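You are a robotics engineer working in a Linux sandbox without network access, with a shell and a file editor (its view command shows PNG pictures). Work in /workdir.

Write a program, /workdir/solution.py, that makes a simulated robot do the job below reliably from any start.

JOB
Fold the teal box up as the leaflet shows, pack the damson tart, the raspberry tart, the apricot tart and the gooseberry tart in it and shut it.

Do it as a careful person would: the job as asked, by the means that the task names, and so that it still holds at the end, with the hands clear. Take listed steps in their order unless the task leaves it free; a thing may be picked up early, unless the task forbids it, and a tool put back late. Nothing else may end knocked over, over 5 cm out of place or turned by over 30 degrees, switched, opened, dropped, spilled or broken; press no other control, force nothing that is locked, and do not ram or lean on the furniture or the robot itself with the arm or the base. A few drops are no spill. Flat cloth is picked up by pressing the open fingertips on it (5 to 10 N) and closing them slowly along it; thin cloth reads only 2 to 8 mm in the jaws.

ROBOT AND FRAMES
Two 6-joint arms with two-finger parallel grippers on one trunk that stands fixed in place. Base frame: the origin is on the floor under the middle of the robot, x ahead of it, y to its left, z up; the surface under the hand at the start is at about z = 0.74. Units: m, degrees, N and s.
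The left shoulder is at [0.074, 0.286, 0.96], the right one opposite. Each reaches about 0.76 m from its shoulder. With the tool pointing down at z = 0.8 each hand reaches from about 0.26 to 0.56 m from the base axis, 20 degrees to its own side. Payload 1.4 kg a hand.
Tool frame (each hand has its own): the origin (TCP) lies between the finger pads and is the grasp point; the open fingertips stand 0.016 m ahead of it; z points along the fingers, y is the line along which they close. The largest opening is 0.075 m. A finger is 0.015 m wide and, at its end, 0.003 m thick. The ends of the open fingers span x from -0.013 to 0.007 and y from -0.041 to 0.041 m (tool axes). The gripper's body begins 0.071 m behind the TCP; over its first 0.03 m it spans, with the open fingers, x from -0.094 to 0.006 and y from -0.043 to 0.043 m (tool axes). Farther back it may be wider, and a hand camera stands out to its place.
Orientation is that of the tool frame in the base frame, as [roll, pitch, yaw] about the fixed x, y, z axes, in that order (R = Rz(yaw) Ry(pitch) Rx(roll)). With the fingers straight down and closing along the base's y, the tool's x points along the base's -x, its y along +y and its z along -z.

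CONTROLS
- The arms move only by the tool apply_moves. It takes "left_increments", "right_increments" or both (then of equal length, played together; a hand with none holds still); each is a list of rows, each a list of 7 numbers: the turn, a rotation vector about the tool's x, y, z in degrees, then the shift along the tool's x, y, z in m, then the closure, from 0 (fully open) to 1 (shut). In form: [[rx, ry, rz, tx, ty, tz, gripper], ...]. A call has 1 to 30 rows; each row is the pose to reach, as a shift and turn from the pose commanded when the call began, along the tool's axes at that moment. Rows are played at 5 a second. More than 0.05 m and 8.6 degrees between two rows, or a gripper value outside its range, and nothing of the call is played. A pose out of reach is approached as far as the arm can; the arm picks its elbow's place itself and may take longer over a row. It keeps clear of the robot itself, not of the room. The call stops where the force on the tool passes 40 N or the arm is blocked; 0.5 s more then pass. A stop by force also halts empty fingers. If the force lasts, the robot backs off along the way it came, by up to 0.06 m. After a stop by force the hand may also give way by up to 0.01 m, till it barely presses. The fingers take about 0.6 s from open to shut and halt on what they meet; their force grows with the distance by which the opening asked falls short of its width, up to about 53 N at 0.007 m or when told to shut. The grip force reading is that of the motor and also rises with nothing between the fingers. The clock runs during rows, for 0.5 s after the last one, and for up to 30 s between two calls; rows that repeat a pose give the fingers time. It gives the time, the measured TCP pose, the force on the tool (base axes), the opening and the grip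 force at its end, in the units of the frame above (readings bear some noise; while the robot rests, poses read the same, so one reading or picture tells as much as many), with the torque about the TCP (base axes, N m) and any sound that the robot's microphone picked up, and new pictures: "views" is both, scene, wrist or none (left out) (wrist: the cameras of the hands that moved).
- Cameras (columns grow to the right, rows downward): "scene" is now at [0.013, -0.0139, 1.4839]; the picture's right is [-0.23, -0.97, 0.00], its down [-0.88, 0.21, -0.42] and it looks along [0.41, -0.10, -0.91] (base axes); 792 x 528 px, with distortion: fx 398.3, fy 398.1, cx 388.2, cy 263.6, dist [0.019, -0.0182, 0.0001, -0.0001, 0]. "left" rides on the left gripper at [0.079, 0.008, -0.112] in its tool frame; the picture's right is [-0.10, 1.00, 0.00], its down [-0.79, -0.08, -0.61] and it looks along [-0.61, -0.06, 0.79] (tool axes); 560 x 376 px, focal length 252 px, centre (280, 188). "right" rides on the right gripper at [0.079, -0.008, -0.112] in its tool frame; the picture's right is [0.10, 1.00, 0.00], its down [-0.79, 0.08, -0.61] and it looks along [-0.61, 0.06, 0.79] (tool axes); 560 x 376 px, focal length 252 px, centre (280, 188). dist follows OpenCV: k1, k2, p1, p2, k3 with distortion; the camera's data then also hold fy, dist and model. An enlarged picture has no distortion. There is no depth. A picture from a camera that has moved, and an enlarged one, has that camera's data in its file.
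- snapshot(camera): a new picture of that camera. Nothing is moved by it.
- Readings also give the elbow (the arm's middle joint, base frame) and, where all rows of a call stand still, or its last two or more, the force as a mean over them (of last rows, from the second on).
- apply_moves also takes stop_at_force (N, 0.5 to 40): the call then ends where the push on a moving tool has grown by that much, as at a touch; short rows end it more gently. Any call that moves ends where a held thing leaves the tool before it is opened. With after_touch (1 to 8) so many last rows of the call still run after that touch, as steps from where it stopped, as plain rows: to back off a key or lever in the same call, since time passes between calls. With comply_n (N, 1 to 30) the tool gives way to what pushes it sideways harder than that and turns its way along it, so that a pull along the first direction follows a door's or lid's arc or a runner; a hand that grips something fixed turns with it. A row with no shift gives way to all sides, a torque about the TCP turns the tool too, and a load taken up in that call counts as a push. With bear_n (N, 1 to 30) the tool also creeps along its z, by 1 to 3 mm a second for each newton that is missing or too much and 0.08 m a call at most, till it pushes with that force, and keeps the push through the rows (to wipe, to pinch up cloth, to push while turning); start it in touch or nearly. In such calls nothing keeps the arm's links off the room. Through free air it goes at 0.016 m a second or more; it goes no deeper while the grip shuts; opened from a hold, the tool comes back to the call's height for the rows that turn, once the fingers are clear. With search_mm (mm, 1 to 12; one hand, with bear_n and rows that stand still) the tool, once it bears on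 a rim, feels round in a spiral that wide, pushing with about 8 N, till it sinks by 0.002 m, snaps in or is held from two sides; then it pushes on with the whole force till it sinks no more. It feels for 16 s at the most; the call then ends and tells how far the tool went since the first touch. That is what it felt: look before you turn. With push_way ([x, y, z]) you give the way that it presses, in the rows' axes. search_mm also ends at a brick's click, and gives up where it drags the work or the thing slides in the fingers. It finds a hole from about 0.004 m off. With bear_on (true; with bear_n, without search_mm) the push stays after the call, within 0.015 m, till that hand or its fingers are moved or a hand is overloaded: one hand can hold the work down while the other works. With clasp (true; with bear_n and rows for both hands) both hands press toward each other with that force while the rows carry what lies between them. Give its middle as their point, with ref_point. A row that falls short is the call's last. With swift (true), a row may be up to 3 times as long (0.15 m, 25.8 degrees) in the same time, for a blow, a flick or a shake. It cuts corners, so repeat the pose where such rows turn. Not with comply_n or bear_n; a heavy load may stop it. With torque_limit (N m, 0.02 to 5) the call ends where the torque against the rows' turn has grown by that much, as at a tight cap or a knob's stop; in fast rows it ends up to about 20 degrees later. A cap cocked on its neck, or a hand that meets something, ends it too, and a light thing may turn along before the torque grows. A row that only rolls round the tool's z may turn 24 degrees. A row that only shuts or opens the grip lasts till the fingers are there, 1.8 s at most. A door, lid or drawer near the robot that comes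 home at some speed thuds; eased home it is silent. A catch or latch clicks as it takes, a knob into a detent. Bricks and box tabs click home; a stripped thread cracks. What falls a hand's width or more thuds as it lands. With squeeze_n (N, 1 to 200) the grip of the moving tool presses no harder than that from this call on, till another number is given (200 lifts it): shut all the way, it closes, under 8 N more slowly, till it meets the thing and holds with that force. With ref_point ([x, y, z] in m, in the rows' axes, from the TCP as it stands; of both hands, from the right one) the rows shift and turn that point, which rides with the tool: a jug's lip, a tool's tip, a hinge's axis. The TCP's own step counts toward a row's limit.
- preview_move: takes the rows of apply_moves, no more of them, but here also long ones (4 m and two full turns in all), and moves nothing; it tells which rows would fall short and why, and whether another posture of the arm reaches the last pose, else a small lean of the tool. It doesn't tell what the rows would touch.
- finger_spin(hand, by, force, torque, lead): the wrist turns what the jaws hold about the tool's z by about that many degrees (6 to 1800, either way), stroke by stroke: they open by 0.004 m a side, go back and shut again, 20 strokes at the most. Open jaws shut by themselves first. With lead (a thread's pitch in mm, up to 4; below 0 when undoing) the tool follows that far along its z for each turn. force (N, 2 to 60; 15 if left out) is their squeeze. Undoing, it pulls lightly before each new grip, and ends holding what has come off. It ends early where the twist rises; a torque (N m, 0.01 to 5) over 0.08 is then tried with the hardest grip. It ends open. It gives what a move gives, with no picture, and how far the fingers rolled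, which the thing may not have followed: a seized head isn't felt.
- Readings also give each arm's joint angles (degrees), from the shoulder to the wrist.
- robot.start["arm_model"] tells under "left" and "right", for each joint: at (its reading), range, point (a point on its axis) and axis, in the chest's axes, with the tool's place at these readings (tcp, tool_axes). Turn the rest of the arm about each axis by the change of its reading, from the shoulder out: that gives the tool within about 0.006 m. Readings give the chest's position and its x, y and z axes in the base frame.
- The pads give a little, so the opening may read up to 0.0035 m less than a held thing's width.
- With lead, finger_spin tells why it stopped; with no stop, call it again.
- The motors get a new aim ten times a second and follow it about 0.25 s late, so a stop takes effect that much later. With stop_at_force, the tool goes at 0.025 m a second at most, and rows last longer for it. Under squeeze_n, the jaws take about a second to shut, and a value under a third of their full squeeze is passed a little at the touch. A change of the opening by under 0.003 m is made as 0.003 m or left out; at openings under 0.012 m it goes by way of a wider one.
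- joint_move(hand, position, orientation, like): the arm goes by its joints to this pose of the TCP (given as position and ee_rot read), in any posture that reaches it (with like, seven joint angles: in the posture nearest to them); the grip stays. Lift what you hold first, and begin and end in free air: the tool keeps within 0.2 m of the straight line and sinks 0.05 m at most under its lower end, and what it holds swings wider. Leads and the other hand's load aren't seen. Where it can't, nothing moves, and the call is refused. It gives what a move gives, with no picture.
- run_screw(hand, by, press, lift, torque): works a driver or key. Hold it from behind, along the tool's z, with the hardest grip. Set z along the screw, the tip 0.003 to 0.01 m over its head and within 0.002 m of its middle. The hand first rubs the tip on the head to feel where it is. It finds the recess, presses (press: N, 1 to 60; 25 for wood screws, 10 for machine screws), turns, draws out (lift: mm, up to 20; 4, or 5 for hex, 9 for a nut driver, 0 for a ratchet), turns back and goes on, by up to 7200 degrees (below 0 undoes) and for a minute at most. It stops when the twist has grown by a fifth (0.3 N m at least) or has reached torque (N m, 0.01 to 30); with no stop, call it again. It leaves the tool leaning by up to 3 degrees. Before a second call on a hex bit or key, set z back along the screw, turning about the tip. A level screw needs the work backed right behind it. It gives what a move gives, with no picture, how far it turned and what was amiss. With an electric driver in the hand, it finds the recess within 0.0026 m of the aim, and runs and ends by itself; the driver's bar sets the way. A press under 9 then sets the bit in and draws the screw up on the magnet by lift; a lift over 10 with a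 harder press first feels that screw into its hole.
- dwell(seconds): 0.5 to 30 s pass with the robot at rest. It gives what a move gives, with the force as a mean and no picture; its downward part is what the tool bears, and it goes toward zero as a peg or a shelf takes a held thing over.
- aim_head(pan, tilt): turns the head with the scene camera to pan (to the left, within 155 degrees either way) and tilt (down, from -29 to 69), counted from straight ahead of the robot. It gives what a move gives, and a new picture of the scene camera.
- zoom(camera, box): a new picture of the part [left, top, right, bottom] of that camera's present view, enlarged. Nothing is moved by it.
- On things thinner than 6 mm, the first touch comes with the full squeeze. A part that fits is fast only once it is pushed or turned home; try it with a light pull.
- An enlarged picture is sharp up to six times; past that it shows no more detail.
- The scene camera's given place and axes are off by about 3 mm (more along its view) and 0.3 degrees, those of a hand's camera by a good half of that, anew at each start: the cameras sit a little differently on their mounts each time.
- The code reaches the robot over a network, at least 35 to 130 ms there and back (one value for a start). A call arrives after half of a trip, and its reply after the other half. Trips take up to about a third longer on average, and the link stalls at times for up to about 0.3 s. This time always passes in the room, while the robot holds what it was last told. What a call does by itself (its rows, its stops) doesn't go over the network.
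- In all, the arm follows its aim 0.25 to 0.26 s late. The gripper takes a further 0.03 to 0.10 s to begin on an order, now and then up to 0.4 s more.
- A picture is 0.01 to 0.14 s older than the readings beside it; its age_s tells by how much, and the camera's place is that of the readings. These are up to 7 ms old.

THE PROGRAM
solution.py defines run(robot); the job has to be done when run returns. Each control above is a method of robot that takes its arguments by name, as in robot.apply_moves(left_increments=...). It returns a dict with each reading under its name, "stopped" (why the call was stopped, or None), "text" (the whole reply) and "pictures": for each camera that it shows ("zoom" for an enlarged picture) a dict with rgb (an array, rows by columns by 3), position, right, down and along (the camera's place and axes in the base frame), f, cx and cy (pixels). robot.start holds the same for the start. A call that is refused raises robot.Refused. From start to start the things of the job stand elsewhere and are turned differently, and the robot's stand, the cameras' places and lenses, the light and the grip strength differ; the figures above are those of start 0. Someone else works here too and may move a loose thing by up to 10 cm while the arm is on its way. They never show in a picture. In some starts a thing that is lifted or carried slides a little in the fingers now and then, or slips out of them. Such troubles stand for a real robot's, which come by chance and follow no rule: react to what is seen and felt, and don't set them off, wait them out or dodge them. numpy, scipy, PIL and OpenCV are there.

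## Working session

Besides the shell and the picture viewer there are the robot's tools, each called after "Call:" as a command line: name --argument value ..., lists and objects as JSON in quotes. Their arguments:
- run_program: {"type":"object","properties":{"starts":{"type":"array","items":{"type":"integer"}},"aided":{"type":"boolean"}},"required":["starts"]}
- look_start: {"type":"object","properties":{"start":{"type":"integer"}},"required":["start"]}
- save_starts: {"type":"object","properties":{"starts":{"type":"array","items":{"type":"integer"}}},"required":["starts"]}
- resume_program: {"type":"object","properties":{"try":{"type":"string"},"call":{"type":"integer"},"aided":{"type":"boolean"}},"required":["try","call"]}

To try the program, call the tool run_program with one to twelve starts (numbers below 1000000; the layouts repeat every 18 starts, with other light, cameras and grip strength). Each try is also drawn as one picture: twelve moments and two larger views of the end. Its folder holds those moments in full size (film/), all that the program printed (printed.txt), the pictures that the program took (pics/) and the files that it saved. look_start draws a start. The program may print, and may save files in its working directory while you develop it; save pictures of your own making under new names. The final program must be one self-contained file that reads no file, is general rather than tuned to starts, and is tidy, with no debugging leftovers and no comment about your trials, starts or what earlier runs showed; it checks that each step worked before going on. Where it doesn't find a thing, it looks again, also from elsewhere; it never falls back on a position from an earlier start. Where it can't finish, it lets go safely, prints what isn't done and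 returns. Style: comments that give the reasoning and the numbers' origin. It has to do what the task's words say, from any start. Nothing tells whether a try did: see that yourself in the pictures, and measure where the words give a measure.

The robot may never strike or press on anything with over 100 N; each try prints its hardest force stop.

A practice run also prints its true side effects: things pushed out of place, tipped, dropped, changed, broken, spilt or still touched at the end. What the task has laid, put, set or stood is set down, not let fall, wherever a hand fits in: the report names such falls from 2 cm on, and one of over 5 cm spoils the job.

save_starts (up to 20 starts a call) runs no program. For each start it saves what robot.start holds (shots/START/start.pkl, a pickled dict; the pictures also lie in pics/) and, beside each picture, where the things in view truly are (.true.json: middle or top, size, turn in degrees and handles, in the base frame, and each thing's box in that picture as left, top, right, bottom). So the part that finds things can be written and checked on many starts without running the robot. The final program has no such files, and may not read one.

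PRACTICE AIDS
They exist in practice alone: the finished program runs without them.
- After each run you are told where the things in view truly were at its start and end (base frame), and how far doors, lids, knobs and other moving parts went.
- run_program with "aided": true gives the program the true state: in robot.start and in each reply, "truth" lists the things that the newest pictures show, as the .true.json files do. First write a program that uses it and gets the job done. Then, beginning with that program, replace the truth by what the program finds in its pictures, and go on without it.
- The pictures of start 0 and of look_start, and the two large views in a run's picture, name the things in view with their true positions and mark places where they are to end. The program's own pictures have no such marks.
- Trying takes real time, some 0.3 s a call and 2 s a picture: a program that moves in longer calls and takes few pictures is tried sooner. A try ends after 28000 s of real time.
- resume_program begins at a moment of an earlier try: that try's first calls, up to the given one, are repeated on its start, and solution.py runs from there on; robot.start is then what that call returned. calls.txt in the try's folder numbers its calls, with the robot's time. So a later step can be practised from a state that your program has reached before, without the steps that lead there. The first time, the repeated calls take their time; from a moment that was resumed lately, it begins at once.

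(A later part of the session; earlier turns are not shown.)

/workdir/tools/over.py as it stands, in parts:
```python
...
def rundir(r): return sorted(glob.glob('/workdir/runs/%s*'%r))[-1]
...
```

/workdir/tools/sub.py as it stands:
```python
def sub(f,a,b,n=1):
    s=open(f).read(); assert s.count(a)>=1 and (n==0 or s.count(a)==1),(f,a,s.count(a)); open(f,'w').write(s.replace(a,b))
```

```bash
cd /workdir && cat sight.py
```

```text
# ---------------------------------------------------------------- pictures

def given_frame(picture):
    R = Rotation.from_matrix(np.stack([picture["right"], picture["down"], picture["along"]], 1)).as_matrix()
    return Frame(np.asarray(picture["position"]) * 1000, R)


class View:
    """An enlarged picture, which has no distortion, and the true place of its camera."""

    def __init__(self, picture, frame):
        self.frame, self.f, self.centre = frame, picture["f"], vec(picture["cx"], picture["cy"]) - 0.5
        self.rgb = cv2.GaussianBlur(picture["rgb"].astype(np.float32), (0, 0), 0.7)
        red, green, blue = self.rgb.transpose(2, 0, 1)
        # The card's faces have 2 to 2.5 times as much green as red, and about as much blue as green.
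        # Its cut edges and the wood are more red than green, and the robot is grey.
        self.greener = green - red
        self.teal = np.clip(((green - red) / (green + red + 8) - 0.08) / 0.16, 0, 1)
        self.teal[(blue > 1.25 * green) | (blue < 0.6 * green)] = 0

    def project(self, points):
        local = self.frame.local(points)
        return local[..., :2] / np.maximum(local[..., 2:], 1) * self.f + self.centre

    def at(self, image, points):
        """An image's values where a grid of points is seen; nan outside the picture."""
        pixels = self.project(points).astype(np.float32)
        return cv2.remap(image, pixels, None, cv2.INTER_LINEAR, borderValue=(np.nan,) * 4)

    def steps(self, image, points, normals, reach, fits):
        """How far along each normal, within reach, the image falls most steeply, and whether it does at all.

        fits(inner, outer) tells where the points to both sides of a step look as they should.
        """
        pixel = self.frame.local(points)[:, 2:] / self.f
        count = int(np.clip(np.median(reach / pixel), 1.5, 60) * 2)
        shifts = np.arange(-count - 5, count + 6) / 2 * pixel
        grid = points[:, None] + shifts[..., None] * normals[:, None]
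        profile = np.nan_to_num(self.at(image, grid))
        fall = (profile[:, :-2] - profile[:, 2:])[:, 3:-3]
        before, peak, after = fall[:, :-2], fall[:, 1:-1], fall[:, 2:]
        good = fits(grid[:, :-10], grid[:, 10:]) & (peak >= before) & (peak >= after) & (peak > 2)
        rows, best = np.arange(len(points)), np.where(good, -np.abs(shifts[:, 5:-5]), -1e6).argmax(1)
        before, peak, after = before[rows, best], peak[rows, best], after[rows, best]
        fine = np.clip((before - after) / (before - 2 * peak + after - 1e-6) / 4, -0.25, 0.25)
        return shifts[rows, best + 5] + fine * pixel[:, 0], good[rows, best], pixel[:, 0]


def across_sight(eye, points, tangents):
    normals = np.cross(points - eye, tangents)
    return normals / np.linalg.norm(normals, axis=1, keepdims=True)


def robust_step(slopes, offsets, noise, spread, drift):
    """The change that best explains the offsets, with no heed of outliers, and how sure of it one can be.

    The unknowns were expected within spread of a value from which they have come by drift already.
    """
    change = np.zeros(len(spread))
    for _ in range(6):
        weights = 1 / (noise ** 2 + (offsets - slopes @ change) ** 2)
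        certainty = slopes.T @ (slopes * weights[:, None]) + np.diag(spread ** -2.0)
        change = np.linalg.solve(certainty, slopes.T @ (weights * offsets) - drift / spread ** 2)
    return change, certainty


# ---------------------------------------------------------------- the box in a picture

def make_chart():
    """The flat blank at four cells to the mm, each with its panel's number."""
    chart = np.zeros((2200, 1120), np.uint8)
    for number, panel in enumerate(PANELS.values(), 1):
        cv2.fillPoly(chart, [np.int32((np.array(panel[3]) + (140, 200)) * 4)], number)
    return chart


def make_rims():
    """For each panel, points on the outlines of both its faces, and the outline's direction there."""
    rims = {}
    for name, (_, _, _, outline) in PANELS.items():
        corners, rows = np.array(outline, float), []
        for a, b in zip(corners, np.roll(corners, -1, 0)):
            count = int(np.linalg.norm(b - a) / 5)
            rows += [(*a + (b - a) * (i + 1) / (count + 1), z, *unit(b - a), 0)
                     for i in range(count) for z in (CARD / 2, -CARD / 2)]
        rims[name] = np.hsplit(np.array(rows), 2)
    return rims


CHART, RIMS = make_chart(), make_rims()


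def shows_teal(eye, frames, points):
    """Whether the first thing in each line of sight is a face of the card, not a cut edge or the room."""
    nearest, teal = np.full(len(points), np.inf), np.zeros(len(points), bool)
    for number, frame in enumerate(frames.values(), 1):
        origin = frame.local(eye)
        rays = frame.local(points) - origin
        depths = (np.sign(origin[2]) * vec(1, 0, -1)[:, None] * CARD / 2 - origin[2]) / (rays[:, 2] + 1e-9)
        columns, rows = (np.clip((origin[i] + depths * rays[:, i] + (140, 200)[i]) * 4, 0, CHART.shape[1 - i] - 1)
                         for i in (0, 1))
        cells = CHART[rows.astype(int), columns.astype(int)]
        met = cells == number
        depth = np.where(met, depths, np.inf).min(0)
        first = depth < nearest
        nearest[first], teal[first] = depth[first], cells[0, first] > 0
    return teal


def teal_borders(eye, box, angles, names=PANELS):
    """Where teal should end in a picture: points, normals away from the teal, and the panels that they are on."""
    frames = {name: box * frame for name, frame in panel_frames(angles).items()}
    points = np.vstack([frames[name](RIMS[name][0]) for name in names])
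    normals = across_sight(eye, points, np.vstack([RIMS[name][1] @ frames[name].R.T for name in names]))
    owners = np.concatenate([[name] * len(RIMS[name][0]) for name in names])
    probes = points + vec(-1.6, -0.5, 0.5, 1.6)[:, None, None] * normals
    teal = shows_teal(eye, frames, probes.reshape(-1, 3)).reshape(4, -1)
    border = (teal[0] == teal[1]) & (teal[1] != teal[2]) & (teal[2] == teal[3])
    return points[border], (normals * np.where(teal[0], 1, -1)[:, None])[border], owners[border]


def border_score(view, box, angles):
    """Of the borders that the box should show: the length of those that are there, and of those that are not."""
    points, normals, _ = teal_borders(view.frame.p, box, angles)
    teal = view.at(view.teal, points[:, None] + vec(-1.5, 1.5)[:, None] * normals[:, None])
    there = np.maximum(teal[:, 0] - teal[:, 1], 0)
    # Points that crowd in the picture share the length.
    marks = np.c_[view.project(points) * view.frame.local(box.p)[2] / view.f, 5 * normals]
    lengths = 16 / cKDTree(marks).query_ball_point(marks, 8, return_length=True)
    return np.nansum([lengths * there, lengths * (1 - there)], 1)


def fit_box(view, box, angles, reaches, spread, loose=(), names=PANELS):
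    """Bring the borders of some panels onto those in the picture, looking ever less far for them.

    The box may shift and turn by spread (six values), and the loose panels may turn. Gives the
    box, the angles and the certainty of the six values.
    """
    angles, spread = dict(angles), np.append(spread, [3.0] * len(loose))
    drift, certainty = np.zeros(len(spread)), np.diag(spread ** -2.0)
    for reach in reaches:
        points, normals, owners = teal_borders(view.frame.p, box, angles, names)
        seen = np.isfinite(view.at(view.teal, points[:, None])[:, 0])
        if seen.sum() < 20:
            break
        offsets, found, pixel = view.steps(
            view.greener, points[seen], normals[seen], reach,
            lambda inner, outer: (view.at(view.teal, inner) > 0.7) & (view.at(view.teal, outer) < 0.5))
        offsets += 0.4 * pixel  # the blur lets the brighter ground eat into the teal
        points, normals, owners = (values[seen][found] for values in (points, normals, owners))
        slopes, frames = [normals, np.radians(np.cross(points - box.p, normals))], panel_frames(angles)
        for name in loose:
            crease = box * frames[name] * crease_frame(name)
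            moved = np.isin(owners, family(name))
            slopes.append(np.radians(np.cross(points - crease.p, normals) @ crease.R[:, 1:2]) * moved[:, None])
        change, certainty = robust_step(np.hstack(slopes), offsets[found], np.hypot(pixel[found] / 2, reach / 4), spread, drift)
        box, drift = Frame(box.p + change[:3], turn(change[3:6]) @ box.R), drift + change
        angles.update({name: angles[name] + by for name, by in zip(loose, change[6:])})
    return box, angles, certainty[:6, :6]


def blobs(mask, least):
    """The outlines, as (column, row), of a mask's patches that have so many cells at least."""
    outlines = cv2.findContours(np.uint8(mask), cv2.RETR_EXTERNAL, cv2.CHAIN_APPROX_NONE)[0]
    return [outline[:, 0] for outline in outlines if cv2.contourArea(outline) >= least]


def grown(mask, cells):
    return cv2.dilate(np.uint8(mask), cv2.getStructuringElement(cv2.MORPH_ELLIPSE, (2 * cells + 1,) * 2)) > 0


class TableMap:
    """A picture of the head's, laid out on the table in cells of 4 mm."""

    CELL, CORNER = 4.0, vec(60, -760)

    def __init__(self, view):
        self.eye = view.frame.p
        rows, columns = np.mgrid[:220, :440]
        self.points = np.dstack([rows * self.CELL + self.CORNER[0], columns * self.CELL + self.CORNER[1], 0 * rows + TABLE])
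        self.teal = np.nan_to_num(view.at(view.teal, self.points))
        self.colour = np.log(np.nan_to_num(view.at(view.rgb, self.points)) + 4)

    def cells(self, points):
        """The (column, row) at which the camera sees points."""
        flat = self.eye + (points - self.eye) * (self.eye[2] - TABLE) / (self.eye[2] - points[:, 2:])
        return ((flat[:, :2] - self.CORNER) / self.CELL)[:, ::-1]

    def cover(self, box, angles):
        cover = np.zeros(self.teal.shape, np.uint8)
        for name, frame in panel_frames(angles).items():
            corners = (box * frame)([(x, y, 0) for x, y in PANELS[name][3]])
            cv2.fillPoly(cover, [np.int32(self.cells(corners) * 16)], 1, shift=4)
        return cover

    def teal_patch(self):
        """The points of the largest patch of teal; the cut edges don't part it."""
        patches = blobs(grown(self.teal > 0.5, 2), 600)
        return self.points[cv2.fillPoly(np.zeros(self.teal.shape, np.uint8), sorted(patches, key=cv2.contourArea)[-1:], 1) > 0]

    def find_box(self, angles, near=None):
        """The place and turn at which the box would cover the most teal and the least else: near a place, or anywhere."""
        image, offset, found = np.pad(self.teal - 0.4, 60), card_points(angles).mean(0) * (1, 1, 0), []
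        patch = self.teal_patch()
        if not len(patch):
            return None
        middle = near(offset) if near else patch.mean(0)
        for yaw in near.yaw + np.arange(-42, 43, 3) if near else range(-180, 180, 4):
            box = level(*middle, yaw) * Frame(-offset)
            cover = self.cover(box, angles)
            left, top, width, height = cv2.boundingRect(cover)
            window = image[top + 25:top + height + 95, left + 25:left + width + 95]
            scores = cv2.matchTemplate(window, np.float32(cover[top:top + height, left:left + width]), cv2.TM_CCORR)
            _, score, _, (column, row) = cv2.minMaxLoc(scores)
            found.append((score, box + vec(row - 35, column - 35, 0) * self.CELL))
        return max(found, key=lambda entry: entry[0])[1]

    def astray(self, box, angles, before):
        """How much teal, in square mm, there is near the box where an earlier map had none. An arm hides teal, but adds none."""
        cover = self.cover(box, angles)
        return ((self.teal > 0.8) & grown(cover, 30) & ~grown(cover | (before.teal > 0.2), 1)).sum() * self.CELL ** 2

    def survey(self, box, angles, extent=None):
        """The table's nearest and farthest corner, unless known, and the outlines of the dark boards and white signs on it."""
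        cover, x = self.cover(box, angles) > 0, self.points[..., 0]
        red, green, blue = self.colour.transpose(2, 0, 1)
        beside = grown(cover, 12) & ~grown(cover, 4)
        # Light and colour cast are told by the wood beside the box. The wall beyond arm's reach is much like it.
        warmth, light = (red - blue) / np.median((red - blue)[beside]), green - np.median(green[beside])
        wood = (warmth > 0.5) & (warmth < 1.7) & (light > -0.55) & (x < 740)
        labels = cv2.connectedComponents(np.uint8(~grown(~(wood | grown(cover, 2)), 2)))[1]
        top = self.points[labels == np.bincount(labels[cover]).argmax()]
        near, far = extent or (np.percentile(top, 0.2, 0) - 8, np.percentile(top, 99.8, 0) + 8)
        free = (self.points[..., 1] > near[1] + 12) & (self.points[..., 1] < far[1] - 12) & ~grown(cover, 3)
        # The robot is grey, and with its arms parked it shows only at the table's near edge.
        dark = free & (x > near[0] + 12) & (light < -0.7) & (warmth > 1)
        white = free & (x > 400) & (x < 860) & (warmth < 0.42) & (light > -0.1)
        boards, signs = ([self.points[tuple(cv2.convexHull(outline)[:, 0].T[::-1])] for outline in blobs(mask, 600)]
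                         for mask in (dark, white))
        return [near, far], boards, signs


LEVEL_ONLY = vec(30, 30, 0.01, 0.001, 0.001, 10)


def sight_box(view, box, angles, guesses):
    """(score, box, angles) from a box that is roughly placed, and guesses at the angles of some panels."""
    unsure = {member for guess in guesses for name in guess for member in family(name)}
    # A bent crease goes on creeping for a while, and the panels push one another.
    loose = [name for name in PANELS if name in unsure or angles[name] > 5]
    box = fit_box(view, box, angles, (10, 6, 4, 2), LEVEL_ONLY, loose, [name for name in PANELS if name not in unsure])[0]
    if guesses:
        angles = {**angles, **max(guesses, key=lambda guess: border_score(view, box, {**angles, **guess}) @ (1, -1))}
    box, angles, _ = fit_box(view, box, angles, (3, 2, 1.5), LEVEL_ONLY, loose)
    found, missed = border_score(view, box, angles)
    return found / max(found + missed, 250), box, angles


# Each filling's colour as log(red / green), log(green / blue) and log(red), and the pastry's.
FILLINGS = {"damson": (0.85, 0.05, 3.95), "raspberry": (1.7, 0.2, 5.1), "apricot": (0.63, 1.25, 5.4),
            "gooseberry": (-0.05, 1.3, 4.85)}
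PASTRY = (0.25, 0.55, 5.25)


def find_tart(view, name, middle, reach, cell, table):
    """Where on the table a tart stands, within reach of a place at that height, and how well it fits, up to one.

    From above it is a ring of pastry round the filling, which lies 15 mm up and has a pastry star on it.
    """
    count, half = int((reach + 27) / cell), int(27 / cell)
    offsets = np.mgrid[-count:count + 1, -count:count + 1, :1].transpose(1, 2, 3, 0)[:, :, 0] * cell
    red, green, blue = np.log(np.nan_to_num(view.at(view.rgb, middle + 15 * EZ + offsets)) + 12).transpose(2, 0, 1)
    colours, radius = np.dstack([red - green, green - blue, red]), np.hypot(*np.mgrid[-half:half + 1, -half:half + 1]) * cell

    def share(colour, spread, where):
        like = np.exp(-(((colours - colour) / spread) ** 2).sum(2) / 2)
        return np.maximum(cv2.filter2D(np.float32(like), -1, np.float32(where / where.sum())), 0)

    scores = np.cbrt(share(FILLINGS[name], (0.33, 0.36, 0.5), (radius > 8) & (radius < 21))
                     * share(PASTRY, (0.2, 0.35, 0.5), (radius > 21) & (radius < 26))
                     * np.minimum(2 * share(PASTRY, (0.3, 0.4, 0.6), radius < 6), 1))
    scores *= ((middle + offsets > table[0] + 25) & (middle + offsets < table[1] - 25))[..., :2].all(2)
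    best = np.unravel_index(scores.argmax(), scores.shape)
    return middle + offsets[best], scores[best]


STAND = 197.0  # the robot's stand hides the table up to here from the head


class Head:
    """The scene camera. It stays as it is aimed, so that its one error can be taken out of all pictures."""

    def __init__(self, rig):
        self.rig, self.error, self.gaze, self.picture = rig, Frame(), None, None

    def aim(self, gaze):
        if gaze != self.gaze:
            self.rig.take(self.rig.robot.aim_head(pan=gaze[0], tilt=gaze[1]))
            self.gaze, self.picture = gaze, self.rig.reply["pictures"]["scene"]

    def view(self, points=None, margin=15):
        """A new picture of some points and so many mm round them, or of all there is."""
        size = vec(*self.picture["rgb"].shape[1::-1])
        low, span = vec(0, 0), size
        if points is not None:
            local = (given_frame(self.picture) * self.error).local(points)
            pixels = local[:, :2] / local[:, 2:] * self.picture["f"] + (self.picture["cx"], self.picture["cy"])
            border = 2 * margin * self.picture["f"] / local[:, 2].min()
            span = size * np.clip(((np.ptp(pixels, axis=0) + border) / size).max(), 1 / 6, 1)
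            low = np.clip((pixels.min(0) + pixels.max(0) - span) / 2, 0, size - span)
        picture = self.rig.zoom("scene", low, low + span)
        view = View(picture, given_frame(picture) * self.error)
        hidden = view.project([(x, y, TABLE) for x, y in ((0, -600), (STAND, -600), (STAND, 600), (0, 600))])
        cv2.fillPoly(view.teal, [np.int32(hidden)], np.nan)
        return view

    def level(self, box):
        """Take out the camera's error, from the flat blank: it lies level on the table. Gives its true place."""
        view = self.view(box(card_points({})))
        seen = fit_box(view, box, {}, (6, 3, 2, 2), vec(30, 30, 5, 0.4, 0.4, 10))[0]
        sight = seen.p - view.frame.p
        box = level(*(seen.p + sight * (TABLE - seen.p[2]) / sight[2]), seen.yaw)
        self.error = self.error * view.frame.inverse() * box * seen.inverse() * view.frame
        return box


# ---------------------------------------------------------------- the hands' cameras

def make_finger_edges():
    """Points on the edges that the open fingers show the camera, and directions with the finger to their left."""
    rows = []
    for a, b, count in (((6, 2.1, 12.5), (6, 6.63, -13.11), 14), ((6, 8.2, -16.8), (6, 21.99, -50), 16),
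                        ((-32.1, 0, -20), (-8.66, 0, 14), 16), ((6, 0.64, 16), (6, 0.8, 16), 3)):
        for side in (1, -1):
            start, end = ((vec(*corner) + EY * FULL_OPENING / 2) * (1, side, 1) for corner in (a, b))
            rows += [(*point, *unit(start - end) * side) for point in np.linspace(start, end, count)]
    return np.hsplit(np.array(rows), 2)


FINGER_EDGES = make_finger_edges()


def camera_mount(pictures, given):
    """A hand camera's place in the tool's frame, from where it sees the open fingers.

    They are dark and stay in place, so in the mean of some pictures they stand out against whatever was behind.
    """
    view = View({**pictures[0], "rgb": np.mean([picture["rgb"] for picture in pictures], 0)}, given)
    dark, (points, tangents), drift = -view.rgb.mean(2), FINGER_EDGES, np.zeros(3)
    for reach in (6, 4, 2, 1, 1):
        normals = across_sight(view.frame.p, points, tangents)
        offsets, found, pixel = view.steps(dark, points, normals, reach,
                                           lambda inner, outer: view.at(dark, inner) > view.at(dark, outer) + 20)
        change = robust_step(-normals[found], offsets[found], np.hypot(pixel[found] / 2, reach / 6), np.full(3, 3.0), drift)[0]
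        view.frame, drift = view.frame + change, drift + change
    return view.frame


def hand_shadow(view, mount, opening):
    """The pixels of a hand camera's picture that the hand itself may fill."""
    height, width = view.teal.shape
    rows, columns = np.mgrid[2:height:4, 2:width:4]
    rays = np.dstack([(np.dstack([columns, rows]) - view.centre) / view.f, np.ones(rows.shape)]).reshape(-1, 3)
    gap = np.min([hand_gap(mount(rays * depth), opening) for depth in range(60, 165, 4)], 0)
    return cv2.resize(np.float32(gap.reshape(rows.shape)), (width, height)) < 3.5


def sight_blank(view, box):
    """The flat blank in a hand camera's picture, though the camera may be turned by some degrees more than supposed."""
    points, normals, _ = teal_borders(view.frame.p, box, {})
    probes = (points[::3] + vec(-15, -5, 5, 15)[:, None, None] * normals[::3]) - view.frame.p
    turns = [view.frame.R @ turn(angles) @ view.frame.R.T for angles in np.mgrid[-9:10:1.5, -9:10:1.5, -6:7:3].reshape(3, -1).T]
    scores = [np.nansum((view.at(view.teal, probes @ R.T + view.frame.p) - 0.5) * vec(1, 1, -1, -1)[:, None]) for R in turns]
    R = turns[int(np.argmax(scores))]
    return fit_box(view, Frame(view.frame.p + R @ (box.p - view.frame.p), R @ box.R), {}, (12, 8, 5, 3, 2, 2), vec(30, 30, 15, 4, 4, 4))[::2]


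VIEW_NOISE = vec(0.5, 0.5, 0.4, 0.12, 0.12, 0.12)


def difference(a, b):
    """The shift and the turn that take pose b to pose a."""
    return np.append(a.p - b.p, rotvec(a.R @ b.R.T))


def fit_arm(arm, shots, box):
    """Set an arm's errors and its camera's mount from shots (angles read, picture) of the blank.

    Gives the number of shots that agree with them.
    """
    q, picture = shots[0]
    arm.mount = camera_mount([picture for _, picture in shots], forward(arm.side, q)[0].inverse() * given_frame(picture))
    views = [View(picture, None) for _, picture in shots]
    hidden = hand_shadow(views[0], arm.mount, FULL_OPENING)
    for _ in range(2):
        sightings = []
        for (q, _), view in zip(shots, views):
            view.frame, view.teal[hidden] = arm.true(q) * arm.mount, np.nan
            seen, certainty = sight_blank(view, box)
            # The joints' friction puts each pose off a little, which counts the more the farther the blank is.
            lever = np.eye(6)
            lever[:3, 3:] = np.radians(np.cross(np.eye(3), seen.p - arm.true(q).p)).T
            doubt = 4 * np.linalg.inv(certainty) + lever @ np.diag(VIEW_NOISE ** 2) @ lever.T
            sightings.append((q, arm.true(q).inverse() * seen, np.linalg.inv(np.linalg.cholesky(doubt))))

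        def misfits(error):
            arm.correct(error)
            return np.array([weight @ difference(arm.true(q) * seen, box) for q, seen, weight in sightings])

        for loss in ("soft_l1", "cauchy"):
            arm.correct(least_squares(lambda error: np.append(misfits(error), (error - USUAL_ERROR) / ERROR_SPREAD),
                                      arm.error, loss=loss, f_scale=2).x)
    return int((np.abs(misfits(arm.error)).max(1) < 4.5).sum())
```

```bash
cd /workdir && cat dev.py exp.py; cat tools/build.sh tools/p.sh tools/over.py tools/env.py tools/scan.py tools/sub.py; ls; ls tries 2>/dev/null | tail -12
```

```text
# ---------------------------------------------------------------- practice only
import pickle, sys, time, traceback
np.set_printoptions(precision=1, suppress=True, linewidth=200)
NAMES = {'left side':'sideL','right side':'sideR','left front ear':'fearL','right front ear':'fearR','left back ear':'bearL','right back ear':'bearR',
         'front wall':'front','wall top':'top','inner wall':'inner','back wall':'back','lid':'lid','lid flap':'flap','left lid wing':'wingL','right lid wing':'wingR'}
MID = {'base':(0,0,0),'sideL':(-105.6,0,0),'sideR':(105.6,0,0),'fearL':(-106,-112.7,0),'fearR':(106,-112.7,0),'bearL':(-106,110.7,0),'bearR':(106,110.7,0),
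       'front':(0,-110.7,0),'top':(0,-138.1,0),'back':(0,110.8,0),'lid':(0,216.5,0),'flap':(0,317.5,0)}
class Spy:
    """counts the calls and keeps the newest truth"""
    def __init__(self, robot): self.robot, self.calls, self.truth, self.pics = robot, 0, robot.start.get('truth', []), 0; self.start, self.Refused = robot.start, robot.Refused
    def resume(self, calls):
        self.calls = calls; self.start = dict(self.dwell(seconds=.5)); self.start['pictures'] = {h: {'rgb': np.zeros((376, 560, 3))} for h in ('left', 'right')}; return self
    def __getattr__(self, name):
        def call(**k):
            self.calls += 1
            r = getattr(self.robot, name)(**k)
            if r.get('truth'): self.truth = r['truth']
            if name == 'zoom': self.pics += 1; self.zoomed = [self.pics, r['pictures']['zoom']['f'], r['pictures']['zoom']['cx']]
            if r.get('stopped'): say('   STOP #%d %s' % (self.calls, r['stopped'].split(';')[0].split('(the read')[0].replace('stopped in ', '').replace('the force on the tool passed its limit at', 'force')[:120]))
            if 'thud' in r['text'].lower() or 'crack' in r['text'].lower(): say('   SOUND ' + r['text'][-200:])
            return r
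        return call
LINES = []
def say(*a): print(*a); LINES.append(' '.join(map(str, a)))
TRUE = dict.fromkeys(PANELS, 0.0)
def truth(job):
    things = job.rig.robot.truth
    T = {t['name'][9:]: t for t in things if t['name'].startswith('teal box')}
    for k, n in NAMES.items():
        TRUE[n] = T[k]['now'] if k in T else job.angles[n]
    tarts = {t['name'].split()[0]: vec(*t['centre']) * 1000 - 9 * EZ for t in things if t['name'].endswith('tart')}
    F = panel_frames(TRUE); A, B = [], []
    for k, n in list(NAMES.items()) + [('', 'base')]:
        if k in T and n in MID: A.append(F[n](MID[n])[:2]); B.append(np.array(T[k]['centre'][:2]) * 1000)
    if len(A) < 3: return None, TRUE, tarts
    A, B = np.array(A), np.array(B); a, b = A - A.mean(0), B - B.mean(0)
    yaw = atan2((a[:,0]*b[:,1]-a[:,1]*b[:,0]).sum(), (a*b).sum()); c = B.mean(0) - turn(yaw*EZ)[:2,:2] @ A.mean(0)
    return level(*c, 740, yaw), TRUE, tarts
SCORE = [0]
_sight_box = sight_box
def sight_box(*a):
    r = _sight_box(*a); SCORE.append(r[0])
    return r
_find_tart, LOW = find_tart, {}
def find_tart(view, name, middle, reach, cell, table):
    r = _find_tart(view, name, middle, reach, cell, table)
    if cell < 1 and 0.3 < r[1] < min(0.5, LOW.get(name, 1) - 0.03): LOW[name] = r[1]; say('  weak %s %.2f' % (name, r[1]))
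    return r
VERBOSE = [0]; STATES = {}
def save(job):
    state = dict(zoom=job.rig.robot.zoomed, job={k: v for k, v in vars(job).items() if k in ('box', 'angles', 'guesses', 'table', 'boards', 'signs', 'tarts', 'things') or type(v) in (int, float, bool, dict, set)},
        arms=[{k: getattr(a, k) for k in ('error', 'mount', 'calibrated', 'parked')} for a in (job.left, job.right)], head=job.head.error, clicks=job.rig.clicks)
    def plain(v):
        if isinstance(v, Frame): return ('F', v.p.round(3).tolist(), rotvec(v.R).round(5).tolist())
        if isinstance(v, np.ndarray): return ('A', v.round(3).tolist())
        if isinstance(v, dict): return {k: plain(x) for k, x in v.items() if k != 'things'}
        if isinstance(v, list): return [plain(x) for x in v]
        return v.item() if isinstance(v, np.generic) else v
    STATES[job.rig.robot.calls] = plain(state); pickle.dump(STATES, open('states.pkl', 'wb'))
def restore(job, S):
    def rich(v):
        if isinstance(v, tuple) and v[0] == 'F': return Frame(v[1], turn(v[2]))
        if isinstance(v, tuple) and v[0] == 'A': return np.array(v[1])
        if isinstance(v, dict): return {k: rich(x) for k, x in v.items()}
        return [rich(x) for x in v] if isinstance(v, list) else v
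    S = rich(S); vars(job).update(S['job']); job.head.error = S['head']; job.rig.clicks = S['clicks']; job.take_stock(); job.table = job.table or [vec(243,-470,740),vec(760,740,740)]
    for arm, a in zip((job.left, job.right), S['arms']):
        vars(arm).update(a); arm.correct(arm.error); arm.take(job.rig.reply); arm.settle(); arm.way.opening = 0 if arm.opening < 2 else arm.opening; job.rig.sync(arm)
def watch(job):
    look, move, choose, arrange, shift = job.look, job.rig.move, job.choose, job.arrange, job.shift
    shown = dict(job.angles)
    def looked():
        del SCORE[:]; look(); box, T, tarts = truth(job); save(job)
        s = '#%d s%.0f%s (%.0f %.0f %.0f)' % (job.rig.robot.calls, 100 * max(SCORE), '!' * ((len(SCORE) - 1) // 3), *job.box.p[:2], job.box.yaw)
        for k, v in job.angles.items():
            if (abs(v - shown[k]) > 3.5 and not (k != 'front' and v == LOCKED.get(k))) or (box and abs(v - T[k]) > 4 and k not in ('top', 'inner')): s += ' %s=%.0f' % (k, v) + ('(%.0f)' % T[k] if box and abs(T[k] - v) > 2 else ''); shown[k] = v
        for k in FILLINGS:
            if job.angles['lid'] > 80: pass
            elif k not in job.tarts: s += ' no-' + k
            elif k in tarts and np.abs(job.tarts[k] - tarts[k]).max() > 11: s += ' %s off %s' % (k, job.tarts[k] - tarts[k])
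            elif job.is_packed(k) and k not in shown: s += ' %s at %s' % (k, job.box.local(job.tarts[k])[:2]); shown[k] = 1
        if len(job.boards) != 1 or len(job.signs) != 1: s += ' boards %d signs %d' % (len(job.boards), len(job.signs))
        say(s + (' clicks %d' % job.rig.clicks if job.rig.clicks != shown.get('c', 0) else '')); shown['c'] = job.rig.clicks
    def arranged(*a, **k):
        t = time.time(); plans = arrange(*a, **k); say('  %s %s' % (sys._getframe(1).f_code.co_name, ' '.join('%s%.0f' % (p.arm.name[0], p.merit) for p in plans))); return plans
    def shifted(goal): say('  ->(%.0f %.0f %.0f)' % (*goal.p[:2], goal.yaw)); shift(goal)
    def traced(arm, ways, *a, **k):
        stop = move(arm, ways, *a, **k)
        f = sys._getframe(1)
        while f.f_code.co_name in ('jaws', 'reach'): f = f.f_back
        if VERBOSE[0] and job.box and f.f_code.co_name != 'travel':
            w = arm.way; at = job.box.local(arm.tool(w.at)); e = at - job.box.local(w.tool(w.at)); old = dict(TRUE); T = truth(job)[1]
            print('    %s:%s at' % (f.f_code.co_name, arm.name[0]), at, 'e', e, 'F', (arm.force @ job.box.R).round(), 'o%.1f g%.0f' % (arm.opening, arm.grip),
                  ' '.join('%s=%.0f' % (k, v) for k, v in T.items() if abs(v - old[k]) > 1), 'CLICK' if 'click' in job.rig.reply['text'].lower() else '')
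        return stop
    job.look, job.rig.move, job.arrange, job.shift = looked, traced, arranged, shifted
def run(robot):
    job = Job(Spy(robot).resume(CALL) if STATE else Spy(robot)); watch(job); t = time.time()
    try:
        if STATE: restore(job, STATE)
        main(job)
    except Exception: say(traceback.format_exc()[-700:] if sys.exc_info()[0] is not Failed else 'FAILED %s' % sys.exc_info()[1])
    print('END calls %d real %.0fs' % (job.rig.robot.calls, time.time() - t)); print('\n' * 3000 + LINES[-1][-100:])
TAIL = 2
def do(job, first=0, last=99):
    for what, done, *act in job.steps()[first:last]:
        if not done(): say('==', act[1] if len(act) > 1 and isinstance(act[1], str) else what)
        job.until(what, done, *act)
def probe(job, arm, tag=''):
    """the true fingertips, from the hand's camera"""
    job.rig.wait(.5); view = View(job.rig.zoom(arm.name, (0, 0), (560, 376)), arm.tool * arm.mount)
    view.teal[hand_shadow(view, arm.mount, arm.opening)] = np.nan
    seen = fit_box(view, job.box, job.angles, (12, 8, 5, 3, 2, 1.5, 1.5), vec(30, 30, 15, 4, 4, 4))[0]
    f = lambda box, tool: '%s %s' % tuple(box.local(tool(fingertip(s, arm.opening))) for s in (1, -1))
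    print('  probe', tag, 'cam', f(seen, arm.tool), 'read', f(job.box, arm.tool), 'plan', f(job.box, arm.way.tool), 'o%.1f' % arm.opening, border_score(view, seen, job.angles))
def snap(job, lo=(-90,-110,0), hi=(90,110,130)):
    job.head.view(job.box(np.array(list(itertools.product(*zip(lo, hi))), float)), 5)
    print('      ', ' '.join('%s=%.0f' % (NAMES[t['name'][9:]], t['now']) for t in job.rig.robot.truth if 'now' in t and NAMES[t['name'][9:]] in family('back')))
def main(job):
    job.begin(); do(job)
# usage: build.sh [RUN CALL]
cd /workdir && python3 - "$@" <<'P'
import sys,glob,pickle
t='\nSTATE = None\n'
if len(sys.argv)>2:
    S=pickle.load(open(glob.glob('runs/%s*'%sys.argv[1])[0]+'/states.pkl','rb')); t='\nSTATE = %r\nCALL = %s\n'%(S[int(sys.argv[2])],sys.argv[2])
s=''.join(open(f).read() for f in 'core.py model.py sight.py paths.py steps.py dev.py exp.py'.split())+t
open('solution.py','w').write(s); exec(s)
P
# printed text of the newest run (or of runs/$1*), one line a step; FROM=regex starts at that step
for n in ${@:-$(ls /workdir/runs | tail -1 | cut -c1-3)}; do for d in /workdir/runs/${n}*/; do case $n in *start*) [ $(basename $d) = $n ] || continue;; esac; echo "--- $(basename $d)"; sed '/^END calls/q' $d/printed.txt | grep -v '^$' | python3 -c "
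import sys,re,os
out=''
for l in sys.stdin:
    l=l.rstrip()[:200]; l=re.sub(r'^(raising|turning|rolling|loosening|folding|packing|shutting|learning) the [a-z ]*: ','!! ',l); out+=('\n'+l) if l.startswith(('==','    ','END','FAILED','Trace')) else ' '+l.strip()
out=re.sub(r'== (packing the|rolling the|raising the|learning the|shutting the) (\w+)( tart| wall over| wall| arm)?',r'== \2',out).replace('== ','')
m=re.search('^'+os.environ.get('FROM','sideL'),out,re.M); print(out[m.start() if m else 0:])"; done; done
# usage: over.py RUN call[w] ...   draws the state of that call on the picture -> /tmp/a.png
exec(open('/workdir/tools/env.py').read())
def rundir(r): return sorted(glob.glob('/workdir/runs/%s*'%r))[-1]
def pic(r,n):
    f=glob.glob(rundir(r)+'/pics/%03d_*.png'%n)[0]; d=json.load(open(f[:-4]+'.json')); d['rgb']=cv2.imread(f)[...,::-1].copy(); return d
def pic_at(r,c,wide=False):
    k,f,cx=pickle.load(open(rundir(r)+'/states.pkl','rb'))[c]['zoom']; fs=sorted(glob.glob(rundir(r)+'/pics/*_zoom.json'),key=lambda f:int(os.path.basename(f).split('_')[0]))
    i=next(i for i in range(k-1,len(fs)) if abs(json.load(open(fs[i]))['f']-f)+abs(json.load(open(fs[i]))['cx']-cx)<.2)
    return pic(r,int(os.path.basename(fs[i-wide]).split('_')[0]))
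def state(r,c):
    S=rich(pickle.load(open(rundir(r)+'/states.pkl','rb'))[c]); job=Job(R()); vars(job).update(S['job']); job.head.error=S['head']; job.take_stock()
    for arm,a in zip((job.left,job.right),S['arms']): vars(arm).update(a); arm.correct(arm.error); arm.take(R.start); arm.settle()
    return job
def view_of(p,job):
    v=View(p,given_frame(p)*job.head.error); cv2.fillPoly(v.teal,[np.int32(v.project([(x,y,TABLE) for x,y in ((0,-600),(STAND,-600),(STAND,600),(0,600))]))],np.nan); return v
def draw(p,v,box,angles,job=None):
    im=(255*(p['rgb'][...,::-1]/255.)**0.7).astype(np.uint8).copy()
    P,N,_=teal_borders(v.frame.p,box,angles); t=v.at(v.teal,P[:,None]+vec(-1.5,1.5)[:,None]*N[:,None]); s=t[:,0]-t[:,1]
    for q,k in zip(v.project(P),s): cv2.circle(im,tuple(np.int32(q*4)),4,(0,255,255) if k>.5 else (0,0,255),-1,shift=2)
    for o in (job.boards+job.signs) if job else (): cv2.polylines(im,[np.int32(v.project(o))],True,(255,0,255))
    return im
def sheet(ims,cols=2,w=640):
    ims=[cv2.resize(i,(w,w*2//3),interpolation=cv2.INTER_AREA) for i in ims]; cols=min(cols,len(ims))
    while len(ims)%cols: ims.append(0*ims[0])
    cv2.imwrite('/tmp/a.png',np.vstack([np.hstack(ims[i:i+cols]) for i in range(0,len(ims),cols)]))
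if 'LIB' not in globals():
    ims=[]
    for a in sys.argv[2:]:
        c=int(a.rstrip('w')); job=state(sys.argv[1],c); p=pic_at(sys.argv[1],c,a[-1]=='w'); ims.append(draw(p,view_of(p,job),job.box,job.angles,job))
    sheet(ims)
JOB=1
exec(open('/workdir/tools/scan.py').read())
import json,glob
def rich(v):
    if isinstance(v, tuple) and v[0] == 'F': return Frame(v[1], turn(v[2]))
    if isinstance(v, tuple) and v[0] == 'A': return np.array(v[1])
    if isinstance(v, dict): return {k: rich(x) for k, x in v.items()}
    return [rich(x) for x in v] if isinstance(v, list) else v
R.Refused=Failed
def env(n):
    job=Job(R()); T={t['name']:t for t in json.load(open('/workdir/shots/%d/pics/000_scene.true.json'%n))['things']}
    job.box=L(*LAYOUTS[n]); job.tarts={k:vec(*T[k+' tart']['centre'])*1000-9*EZ for k in FILLINGS}
    c=np.mean(list(job.tarts.values()),0); job.boards=[L(*c[:2],T['damson tart']['yaw'])([(-82,-92,0),(82,-92,0),(82,92,0),(-82,92,0)])]
    job.edge={10:132,12:224}.get(n,job.box(card_points({}))[:,0].min()-30); job.known=False
    for f in glob.glob('/workdir/runs/*/states.pkl'):
        if int(f.split('start')[1].split('/')[0])%18==n:
            S=rich(list(pickle.load(open(f,'rb')).values())[0])['job']; job.edge,job.signs=S['table'][0][0] if 'table' in S else S['edge'],S['signs']; job.known=True; break
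    job.table=[vec(job.edge,-470,740),vec(760,740,740)]; job.take_stock(); return job
def why(lot,box,job=None,n=6):
    rg=job.rig if job else rig; things=job.things if job else NONE; out=[]
    for cost,tools,legs in lot.paths:
      for arm in (rg.left,rg.right):
        if arm.name not in lot.hands: continue
        W=[w.on(box) for w in sum(legs,[])]; m=[float(arm.margin(w)) for w in W]; i=int(np.argmin(m))
        if m[i]<-80: out.append((-90,cost,arm.name,'reach',i)); continue
        c=[rg.clearance(arm,w.tool,w.opening,things) for w in W]; f=[cdist(arm.bulk_at(w.tool)[1],w.box(lot.card)).min()-FOREARM_RADIUS for w in W]
        out.append((round(min(m[i],min(c),min(f)),1),round(cost,1),arm.name,'joint',round(m[i],1),i,arm.joints(W[i]).round(),'clear',round(min(c),1),int(np.argmin(c)),'fore',round(min(f),1)))
    for o in sorted(out,key=lambda o:-o[0])[:n]: print(*o)
import sys,time,pickle,os,numpy as np
exec(''.join(open('/workdir/'+f).read() for f in ('core.py','model.py','sight.py','paths.py')+(('steps.py',) if 'JOB' in globals() else ())))
np.set_printoptions(precision=1,suppress=True,linewidth=200)
def reply(qs):
    d={'clock':0,'stopped':None,'text':'','truth':[]}
    for h,q in qs.items():
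        T=forward(1 if h=='left' else -1,np.array(q,float))[0]
        d.update({h+'_position':(T.p/1000).tolist(),h+'_ee_rot':Rotation.from_matrix(T.R).as_euler('xyz',degrees=True),h+'_opening':.075,h+'_force':[0,0,0],h+'_gripper_force':0,h+'_joint angles':np.insert(q,2,0)})
    return d
class R: start=reply({h:(-72,10,80,75,90,0) for h in('left','right')})
rig=Rig(R()); NONE=np.zeros((0,3))
L=lambda x,y,yaw:level(x,y,740,yaw)
FLAT={n:0. for n in PANELS}
SIDES=dict(FLAT,sideL=79,sideR=79); EARS=dict(SIDES,fearL=80,fearR=80)
TRAY=dict(FLAT,sideL=89,sideR=89,fearL=90,fearR=90,front=90,top=82,inner=97); BEARS=dict(TRAY,bearR=85,bearL=88)
UP=dict(BEARS,wingL=17,wingR=17,back=32,lid=-2); READY=dict(UP,wingL=85,wingR=85,flap=85)
LAYOUTS=[(368,126,37),(476,154,-13),(435,58,6),(518,296,-12),(325,297,14),(426,81,-25),(347,221,-36),(488,114,-16),(388,35,-2),(341,189,35),(314,326,19),(344,268,-15),(434,338,-5),(408,82,13),(468,136,-23),(328,156,-5),(350,87,52),(463,248,17)]
def show(b): return '  .  ' if b is None else '%s%4.1f'%(b.arm.name[0],b.merit)
def chart(ps,yaws,xs=range(500,279,-30),ys=range(400,-1,-50)):
    print('     '+' | '.join(('yaw %d'%a).ljust(3*len(ys)) for a in yaws))
    for x in xs:
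        row=[]
        for a in yaws:
            c=''
            for y in ys:
                bs=[]
                for p in ps:
                    bs.append(p.best(rig,L(x,y,a),NONE,1,bs[-1].arm.bulk_at(bs[-1].legs[-1][-1].tool) if bs and bs[-1].arm.name not in p.hands else None))
                    if bs[-1] is None: break
                c+='  .' if bs[-1] is None else '%s%2d'%('r' if bs[-1].arm.name=='right' and len(ps[-1].hands)>1 else ' ',min(b.merit for b in bs))
            row.append(c)
        print(x,' '+' | '.join(row))
def sub(f,a,b,n=1):
    s=open(f).read(); assert s.count(a)>=1 and (n==0 or s.count(a)==1),(f,a,s.count(a)); open(f,'w').write(s.replace(a,b))
collect.py
core.py
dev.py
exp.py
exp0.py
exp_lift.py
exp_pinch.py
keep
lib0.py
lib1.py
log.pkl
main.py
model.py
paths.py
pics
runs
shots
sight.py
solution.py
start0
steps.py
tools
vis.py
```

```bash
cd /workdir && python3 - <<'E'
exec(open('tools/sub.py').read())
sub('tools/over.py',"def rundir(r): return sorted(glob.glob('/workdir/runs/%s*'%r))[-1]","def rundir(r): return sorted(glob.glob('/workdir/runs/%s%s'%(r,'' if 'start' in r else '*')))[-1]")
sub('tools/build.sh',"glob.glob('runs/%s*'%sys.argv[1])[0]","glob.glob('runs/%s%s'%(sys.argv[1],'' if 'start' in sys.argv[1] else '*'))[0]")
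E
sh tools/p.sh 074
```

```text
--- 074_start0
sideL pinch l8 #114 s92 (366 127 37) sideL=17 ->(400 240 15) #129 s97 (420 245 16) sideL=21 bend l7 #145 s96 (421 245 16) sideL=50 ->(360 240 5) #160 s97 (361 241 5) bend l6 #176 s92 (360 242 5) sideL=77
sideR pinch l8 #189 s93 (357 242 5) sideR=15 ->(340 240 45) #204 s79 (342 239 44) bend l2 #219 s80 (339 234 44) sideR=21 bend l5 #234 s82 (343 233 44) sideR=51 bend l5 #248 s82 (343 234 44) sideR=78
fearL ->(360 240 10) #263 s94 (360 241 10) bend l8 #279 s89 (357 241 12) fearL=86
fearR ->(360 260 5) #294 s95 (360 259 5) bend l3 #310 s93 (366 266 1) fearR=84
front ->(360 220 10) #325 s92 (361 222 10) roll_front l8 r6 #359 s96 (361 224 11) front=90 lock_front l8 #369 s96 (361 224 11) lock_front l8 #379 s96 (361 224 11) lock_front l8 #389 s97 (361 224 11) lock_front l8 #399 s97 (361 224 11) lock_front l8 #409 s97 (361 224 11)
FAILED rolling the front wall over
END calls 409 real 1613s
--- 074_start1
sideL pinch l8 #115 s99 (473 158 -13) sideL=17 bend l8 #131 s98 (478 158 -13) sideL=49 ->(360 240 10) #146 s98 (364 239 9) bend l7 #162 s83 (364 239 9) sideL=78
sideR pinch l8 STOP #169 row 1 (left hand): force 40 N #175 s82 (358 239 9) sideR=17 ->(340 200 30) #190 s79 (343 201 30) bend l3 #204 s78 (343 196 29) sideR=52 bend l7 #220 s77 (345 198 29) sideR=79
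fearL ->(360 240 10) #235 s82 (359 240 10) bend l8 #251 s81 (356 243 12) fearL=86
fearR ->(360 260 5) #266 s84 (360 260 5) bend l4 #282 s90 (365 266 1) fearR=85
front ->(360 220 10) #297 s80 (362 223 10) roll_front l8 r6
FAILED the box is not to be seen
END calls 338 real 1338s
--- 074_start10
sideL pinch l3 #118 s93 (338 336 22) pinch l7 #132 s94 (340 337 22) sideL=16 ->(400 200 15) !! the box can't be brought to a better place #134 s94 (340 337 22) ->(400 200 15) !! the box can't be brought to a better place #136 s94 (340 337 22) ->(400 200 15) !! the box can't be brought to a better place #138 s94 (340 337 22) ->(400 200 15) !! the box can't be brought to a better place #140 s94 (340 337 22)
FAILED raising the sides
END calls 140 real 491s
--- 074_start12
sideL pinch l8 #112 s96 (438 336 -5) sideL=16 bend l8 #128 s97 (441 335 -5) sideL=44 ->(360 280 10) #142 s98 (365 281 10) bend l6 #158 s92 (363 280 10) sideL=68 bend l8 #174 s78 (362 281 10) sideL=78
sideR pinch l8 #188 s73! (351 281 9) sideR=17 ->(360 260 50) #203 s79 (359 263 50) bend l6 #217 s79 (358 256 51) sideR=41 bend l7 #231 s79 (359 256 51) sideR=77
fearL ->(360 280 10) #246 s89 (365 280 11) sideL=68 bend l8 #264 s73! (358 284 14) fearL=85
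fearR bend l5 #280 s84 (359 288 11) fearR=85
front ->(350 280 10) #295 s75 (349 281 10) sideL=80 roll_front l6 r3 #328 s84 (346 285 10) front=90 lock_front l8 #338 s85 (346 285 10) clicks 2
bearR ->(450 200 30) #353 s94 (450 202 30) bend r7 l3 #375 s94 (451 204 30) bearR=88
bearL ->(370 240 0) #390 s86 (369 241 1) bend r8 l4 #413 s88 (369 242 0) bearL=87
wingL pinch l8 #425 s88 (370 242 0) wingL=17
wingR pinch l8 #437 s89 (369 242 1) wingR=16
back raise_back l5 #453 s89 (368 240 1) back=31
wingR ->(325 240 -3) #468 s84 (326 242 -3) bend l1 #483 s84 (330 242 -3) wingR=86
wingL ->(500 160 40) #498 s94 (501 164 40) back=23 bend l-2 #514 s94 (500 159 39) wingL=86
flap bend l7 #529 s96 (500 158 39) flap=72
damson ->(420 180 15) #544 s92 (425 181 15) pack r-3 weak damson 0.47 #561 s91 (425 181 15) damson at [30.5 32.5]
raspberry ->(420 180 15) #576 s90 (421 182 15) back=27 pack r-3 #593 s90 (421 182 15) raspberry at [-39.2  34.3]
apricot ->(420 180 15) #608 s89 (421 181 15) pack r-3 #625 s90 (422 181 15) apricot at [ 34.3 -38.9]
gooseberry pack r1 #642 s89 (422 181 15) gooseberry at [-36.6 -34.9]
lid shut r7 l7 weak damson 0.41 weak apricot 0.37 weak gooseberry 0.30 #666 s96 (423 177 15) back=86 lid=94 flap=90
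END calls 666 real 2705s
--- 074_start3
sideL ->(400 297 -12) #109 s99 (444 301 -15) pinch l8 #122 s97 (447 300 -15) sideL=15 bend l8 #138 s98 (452 301 -14) sideL=39 ->(370 240 10) #152 s98 (383 243 11) bend l5 #168 s88 (382 243 11) sideL=77
sideR pinch l8 #180 s86 (370 241 11) sideR=15 ->(380 220 45) #195 s92 (381 221 45) bend l6 STOP #201 row 7 (left hand): the held thing left the tool !! the left hand lost its hold #210 s89! (348 197 43) bend l6 #229 s97!! (344 189 44) sideR=38 bend l7 #245 s94 (348 188 45) sideR=76
fearL ->(360 240 10) #260 s82 (360 240 11) bend l8 #276 s81 (358 243 12) fearL=87
fearR ->(360 240 5) #291 s85 (360 241 6) bend l4 #307 s87 (362 245 4) fearR=86
front roll_front l8 r4 #340 s95 (362 249 5) front=90 lock_front l8 #350 s94 (362 249 5) clicks 2
bearR !! there is no place where the hands can get at the box #352 s93 (362 249 5) !! there is no place where the hands can get at the box #354 s94 (362 249 5) !! there is no place where the hands can get at the box #356 s94 (362 249 5) !! there is no place where the hands can get at the box #358 s94 (362 249 5) !! there is no place where the hands can get at the box #360 s94 (362 249 5) !! there is no place where the hands can get at the box #362 s94 (362 249 5)
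FAILED turning the back ears in
END calls 362 real 1455s
--- 074_start8
sideL pinch l8 #115 s98 (388 36 -2) sideL=15 ->(400 240 15) #130 s96 (422 243 15) sideL=26 bend l7 #146 s96 (420 244 15) sideL=50 bend l6 #161 s84 (419 247 15) sideL=77
sideR pinch l8 #173 s86 (413 246 15) sideR=16 ->(350 200 30) #188 s79 (350 202 30) bend l3 #202 s78 (348 195 30) sideR=43 bend l7 #218 s77 (351 193 30) sideR=77
fearL ->(360 240 10) #233 s82 (360 239 10) bend l8 #249 s80 (354 243 13) fearL=85
fearR ->(360 240 5) #264 s88 (360 241 5) bend l6 #280 s93 (364 247 2) fearR=84
front roll_front l8 r4 #313 s89 (364 250 2) front=90 lock_front l8 #323 s91 (364 250 2) clicks 2
bearR ->(450 260 35) #338 s95 (451 260 34) ->(450 260 35) #353 s95 (450 260 35) ->(450 260 35) #368 s95 (448 260 35) ->(450 260 35) #383 s95 (450 260 35) bend r6 l6 #405 s94 (453 261 34) bearR=89
bearL ->(370 240 0) #420 s90 (374 241 1) bend r8 l4 #443 s90 (374 241 0) bearL=88
wingL pinch l8 #455 s90 (375 240 -0) wingL=16
wingR pinch l8 #467 s90 (375 240 1) wingR=16
back raise_back l6 #483 s91 (375 239 1) back=30
wingR ->(335 240 7) #498 s89 (340 241 6) bend l1 #512 s90 (350 237 7) back=26 wingR=87
wingL ->(420 180 25) #527 s95 (423 180 25) bend l-2 #543 s95 (426 179 25) flap=-2(6) wingL=85
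flap bend l6 #557 s96 (425 177 25) flap=71
damson pack r-0 #574 s96 (425 177 25) damson at [33.3 36. ]
raspberry pack r-0 STOP #581 row 27 (right hand): the held thing left the tool !! the right hand lost its hold #589 s96 (425 177 25) pack r-0 weak raspberry 0.44 #606 s96 (425 177 25) raspberry at [ 33.1 -33.2]
apricot pack r0 #623 s94 (425 177 25) apricot at [-34.4  34.6]
gooseberry pack r0 STOP #630 row 13 (right hand): the held thing left the tool !! the right hand lost its hold #638 s95 (425 177 25) pack r2 !! the gooseberry tart isn't between the fingers #653 s95 (425 177 25) gooseberry off [-7.7  6.3 12. ] pack r2 !! the gooseberry tart isn't between the fingers #668 s95 (425 177 25) gooseberry off [-7.3  6.3 12. ] pack r2 !! the gooseberry tart isn't between the fingers #683 s95 (425 177 25) gooseberry off [-7.7  7.  12. ] pack r2 !! the gooseberry tart isn't between the fingers #698 s95 (425 177 25) gooseberry off [-8.  6. 12.] pack r2 !! the gooseberry tart isn't between the fingers #713 s95 (425 177 25)
FAILED packing the gooseberry tart
END calls 713 real 2774s
```

```bash
cd /workdir && ls runs/074_start0/ runs/074_start0/film | head -40; sed -n 325,372p runs/074_start0/calls.txt | cut -c1-200; python3 tools/over.py 074_start0 325 359 409
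```

```text
runs/074_start0/:
calls.txt
film
film.png
pics
printed.txt
solution.py
states.pkl

runs/074_start0/film:
00_0s.png
01_27s.png
02_74s.png
03_105s.png
04_133s.png
05_214s.png
06_275s.png
07_390s.png
08_517s.png
09_638s.png
10_903s.png
11_999s.png
325 789.3 s zoom
326 799.7 s apply_moves
327 801.7 s apply_moves
328 801.8 s zoom
329 803.4 s apply_moves
330 805.7 s apply_moves
331 808.5 s apply_moves
332 815.1 s apply_moves
333 817.7 s apply_moves
334 819.9 s apply_moves
335 821.5 s apply_moves
336 822.8 s apply_moves
337 824.0 s apply_moves
338 825.2 s apply_moves
339 826.2 s apply_moves
340 827.1 s apply_moves
341 828.1 s apply_moves
342 829.9 s apply_moves
343 831.5 s apply_moves
344 832.4 s apply_moves
345 833.4 s apply_moves
346 835.0 s apply_moves
347 836.2 s apply_moves
348 837.5 s apply_moves
349 838.7 s apply_moves
350 839.5 s apply_moves
351 841.5 s apply_moves
352 842.5 s apply_moves
353 849.1 s apply_moves
354 849.9 s joint_move
355 856.7 s apply_moves
356 861.6 s apply_moves
357 862.4 s joint_move
358 862.5 s zoom
359 862.7 s zoom
360 872.4 s apply_moves
361 875.8 s apply_moves
362 875.9 s zoom
363 878.9 s apply_moves
364 880.9 s apply_moves
365 887.6 s apply_moves
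366 890.8 s apply_moves
367 891.5 s joint_move
368 891.6 s zoom
369 891.8 s zoom
370 899.2 s apply_moves
371 902.5 s apply_moves
372 902.6 s zoom
```

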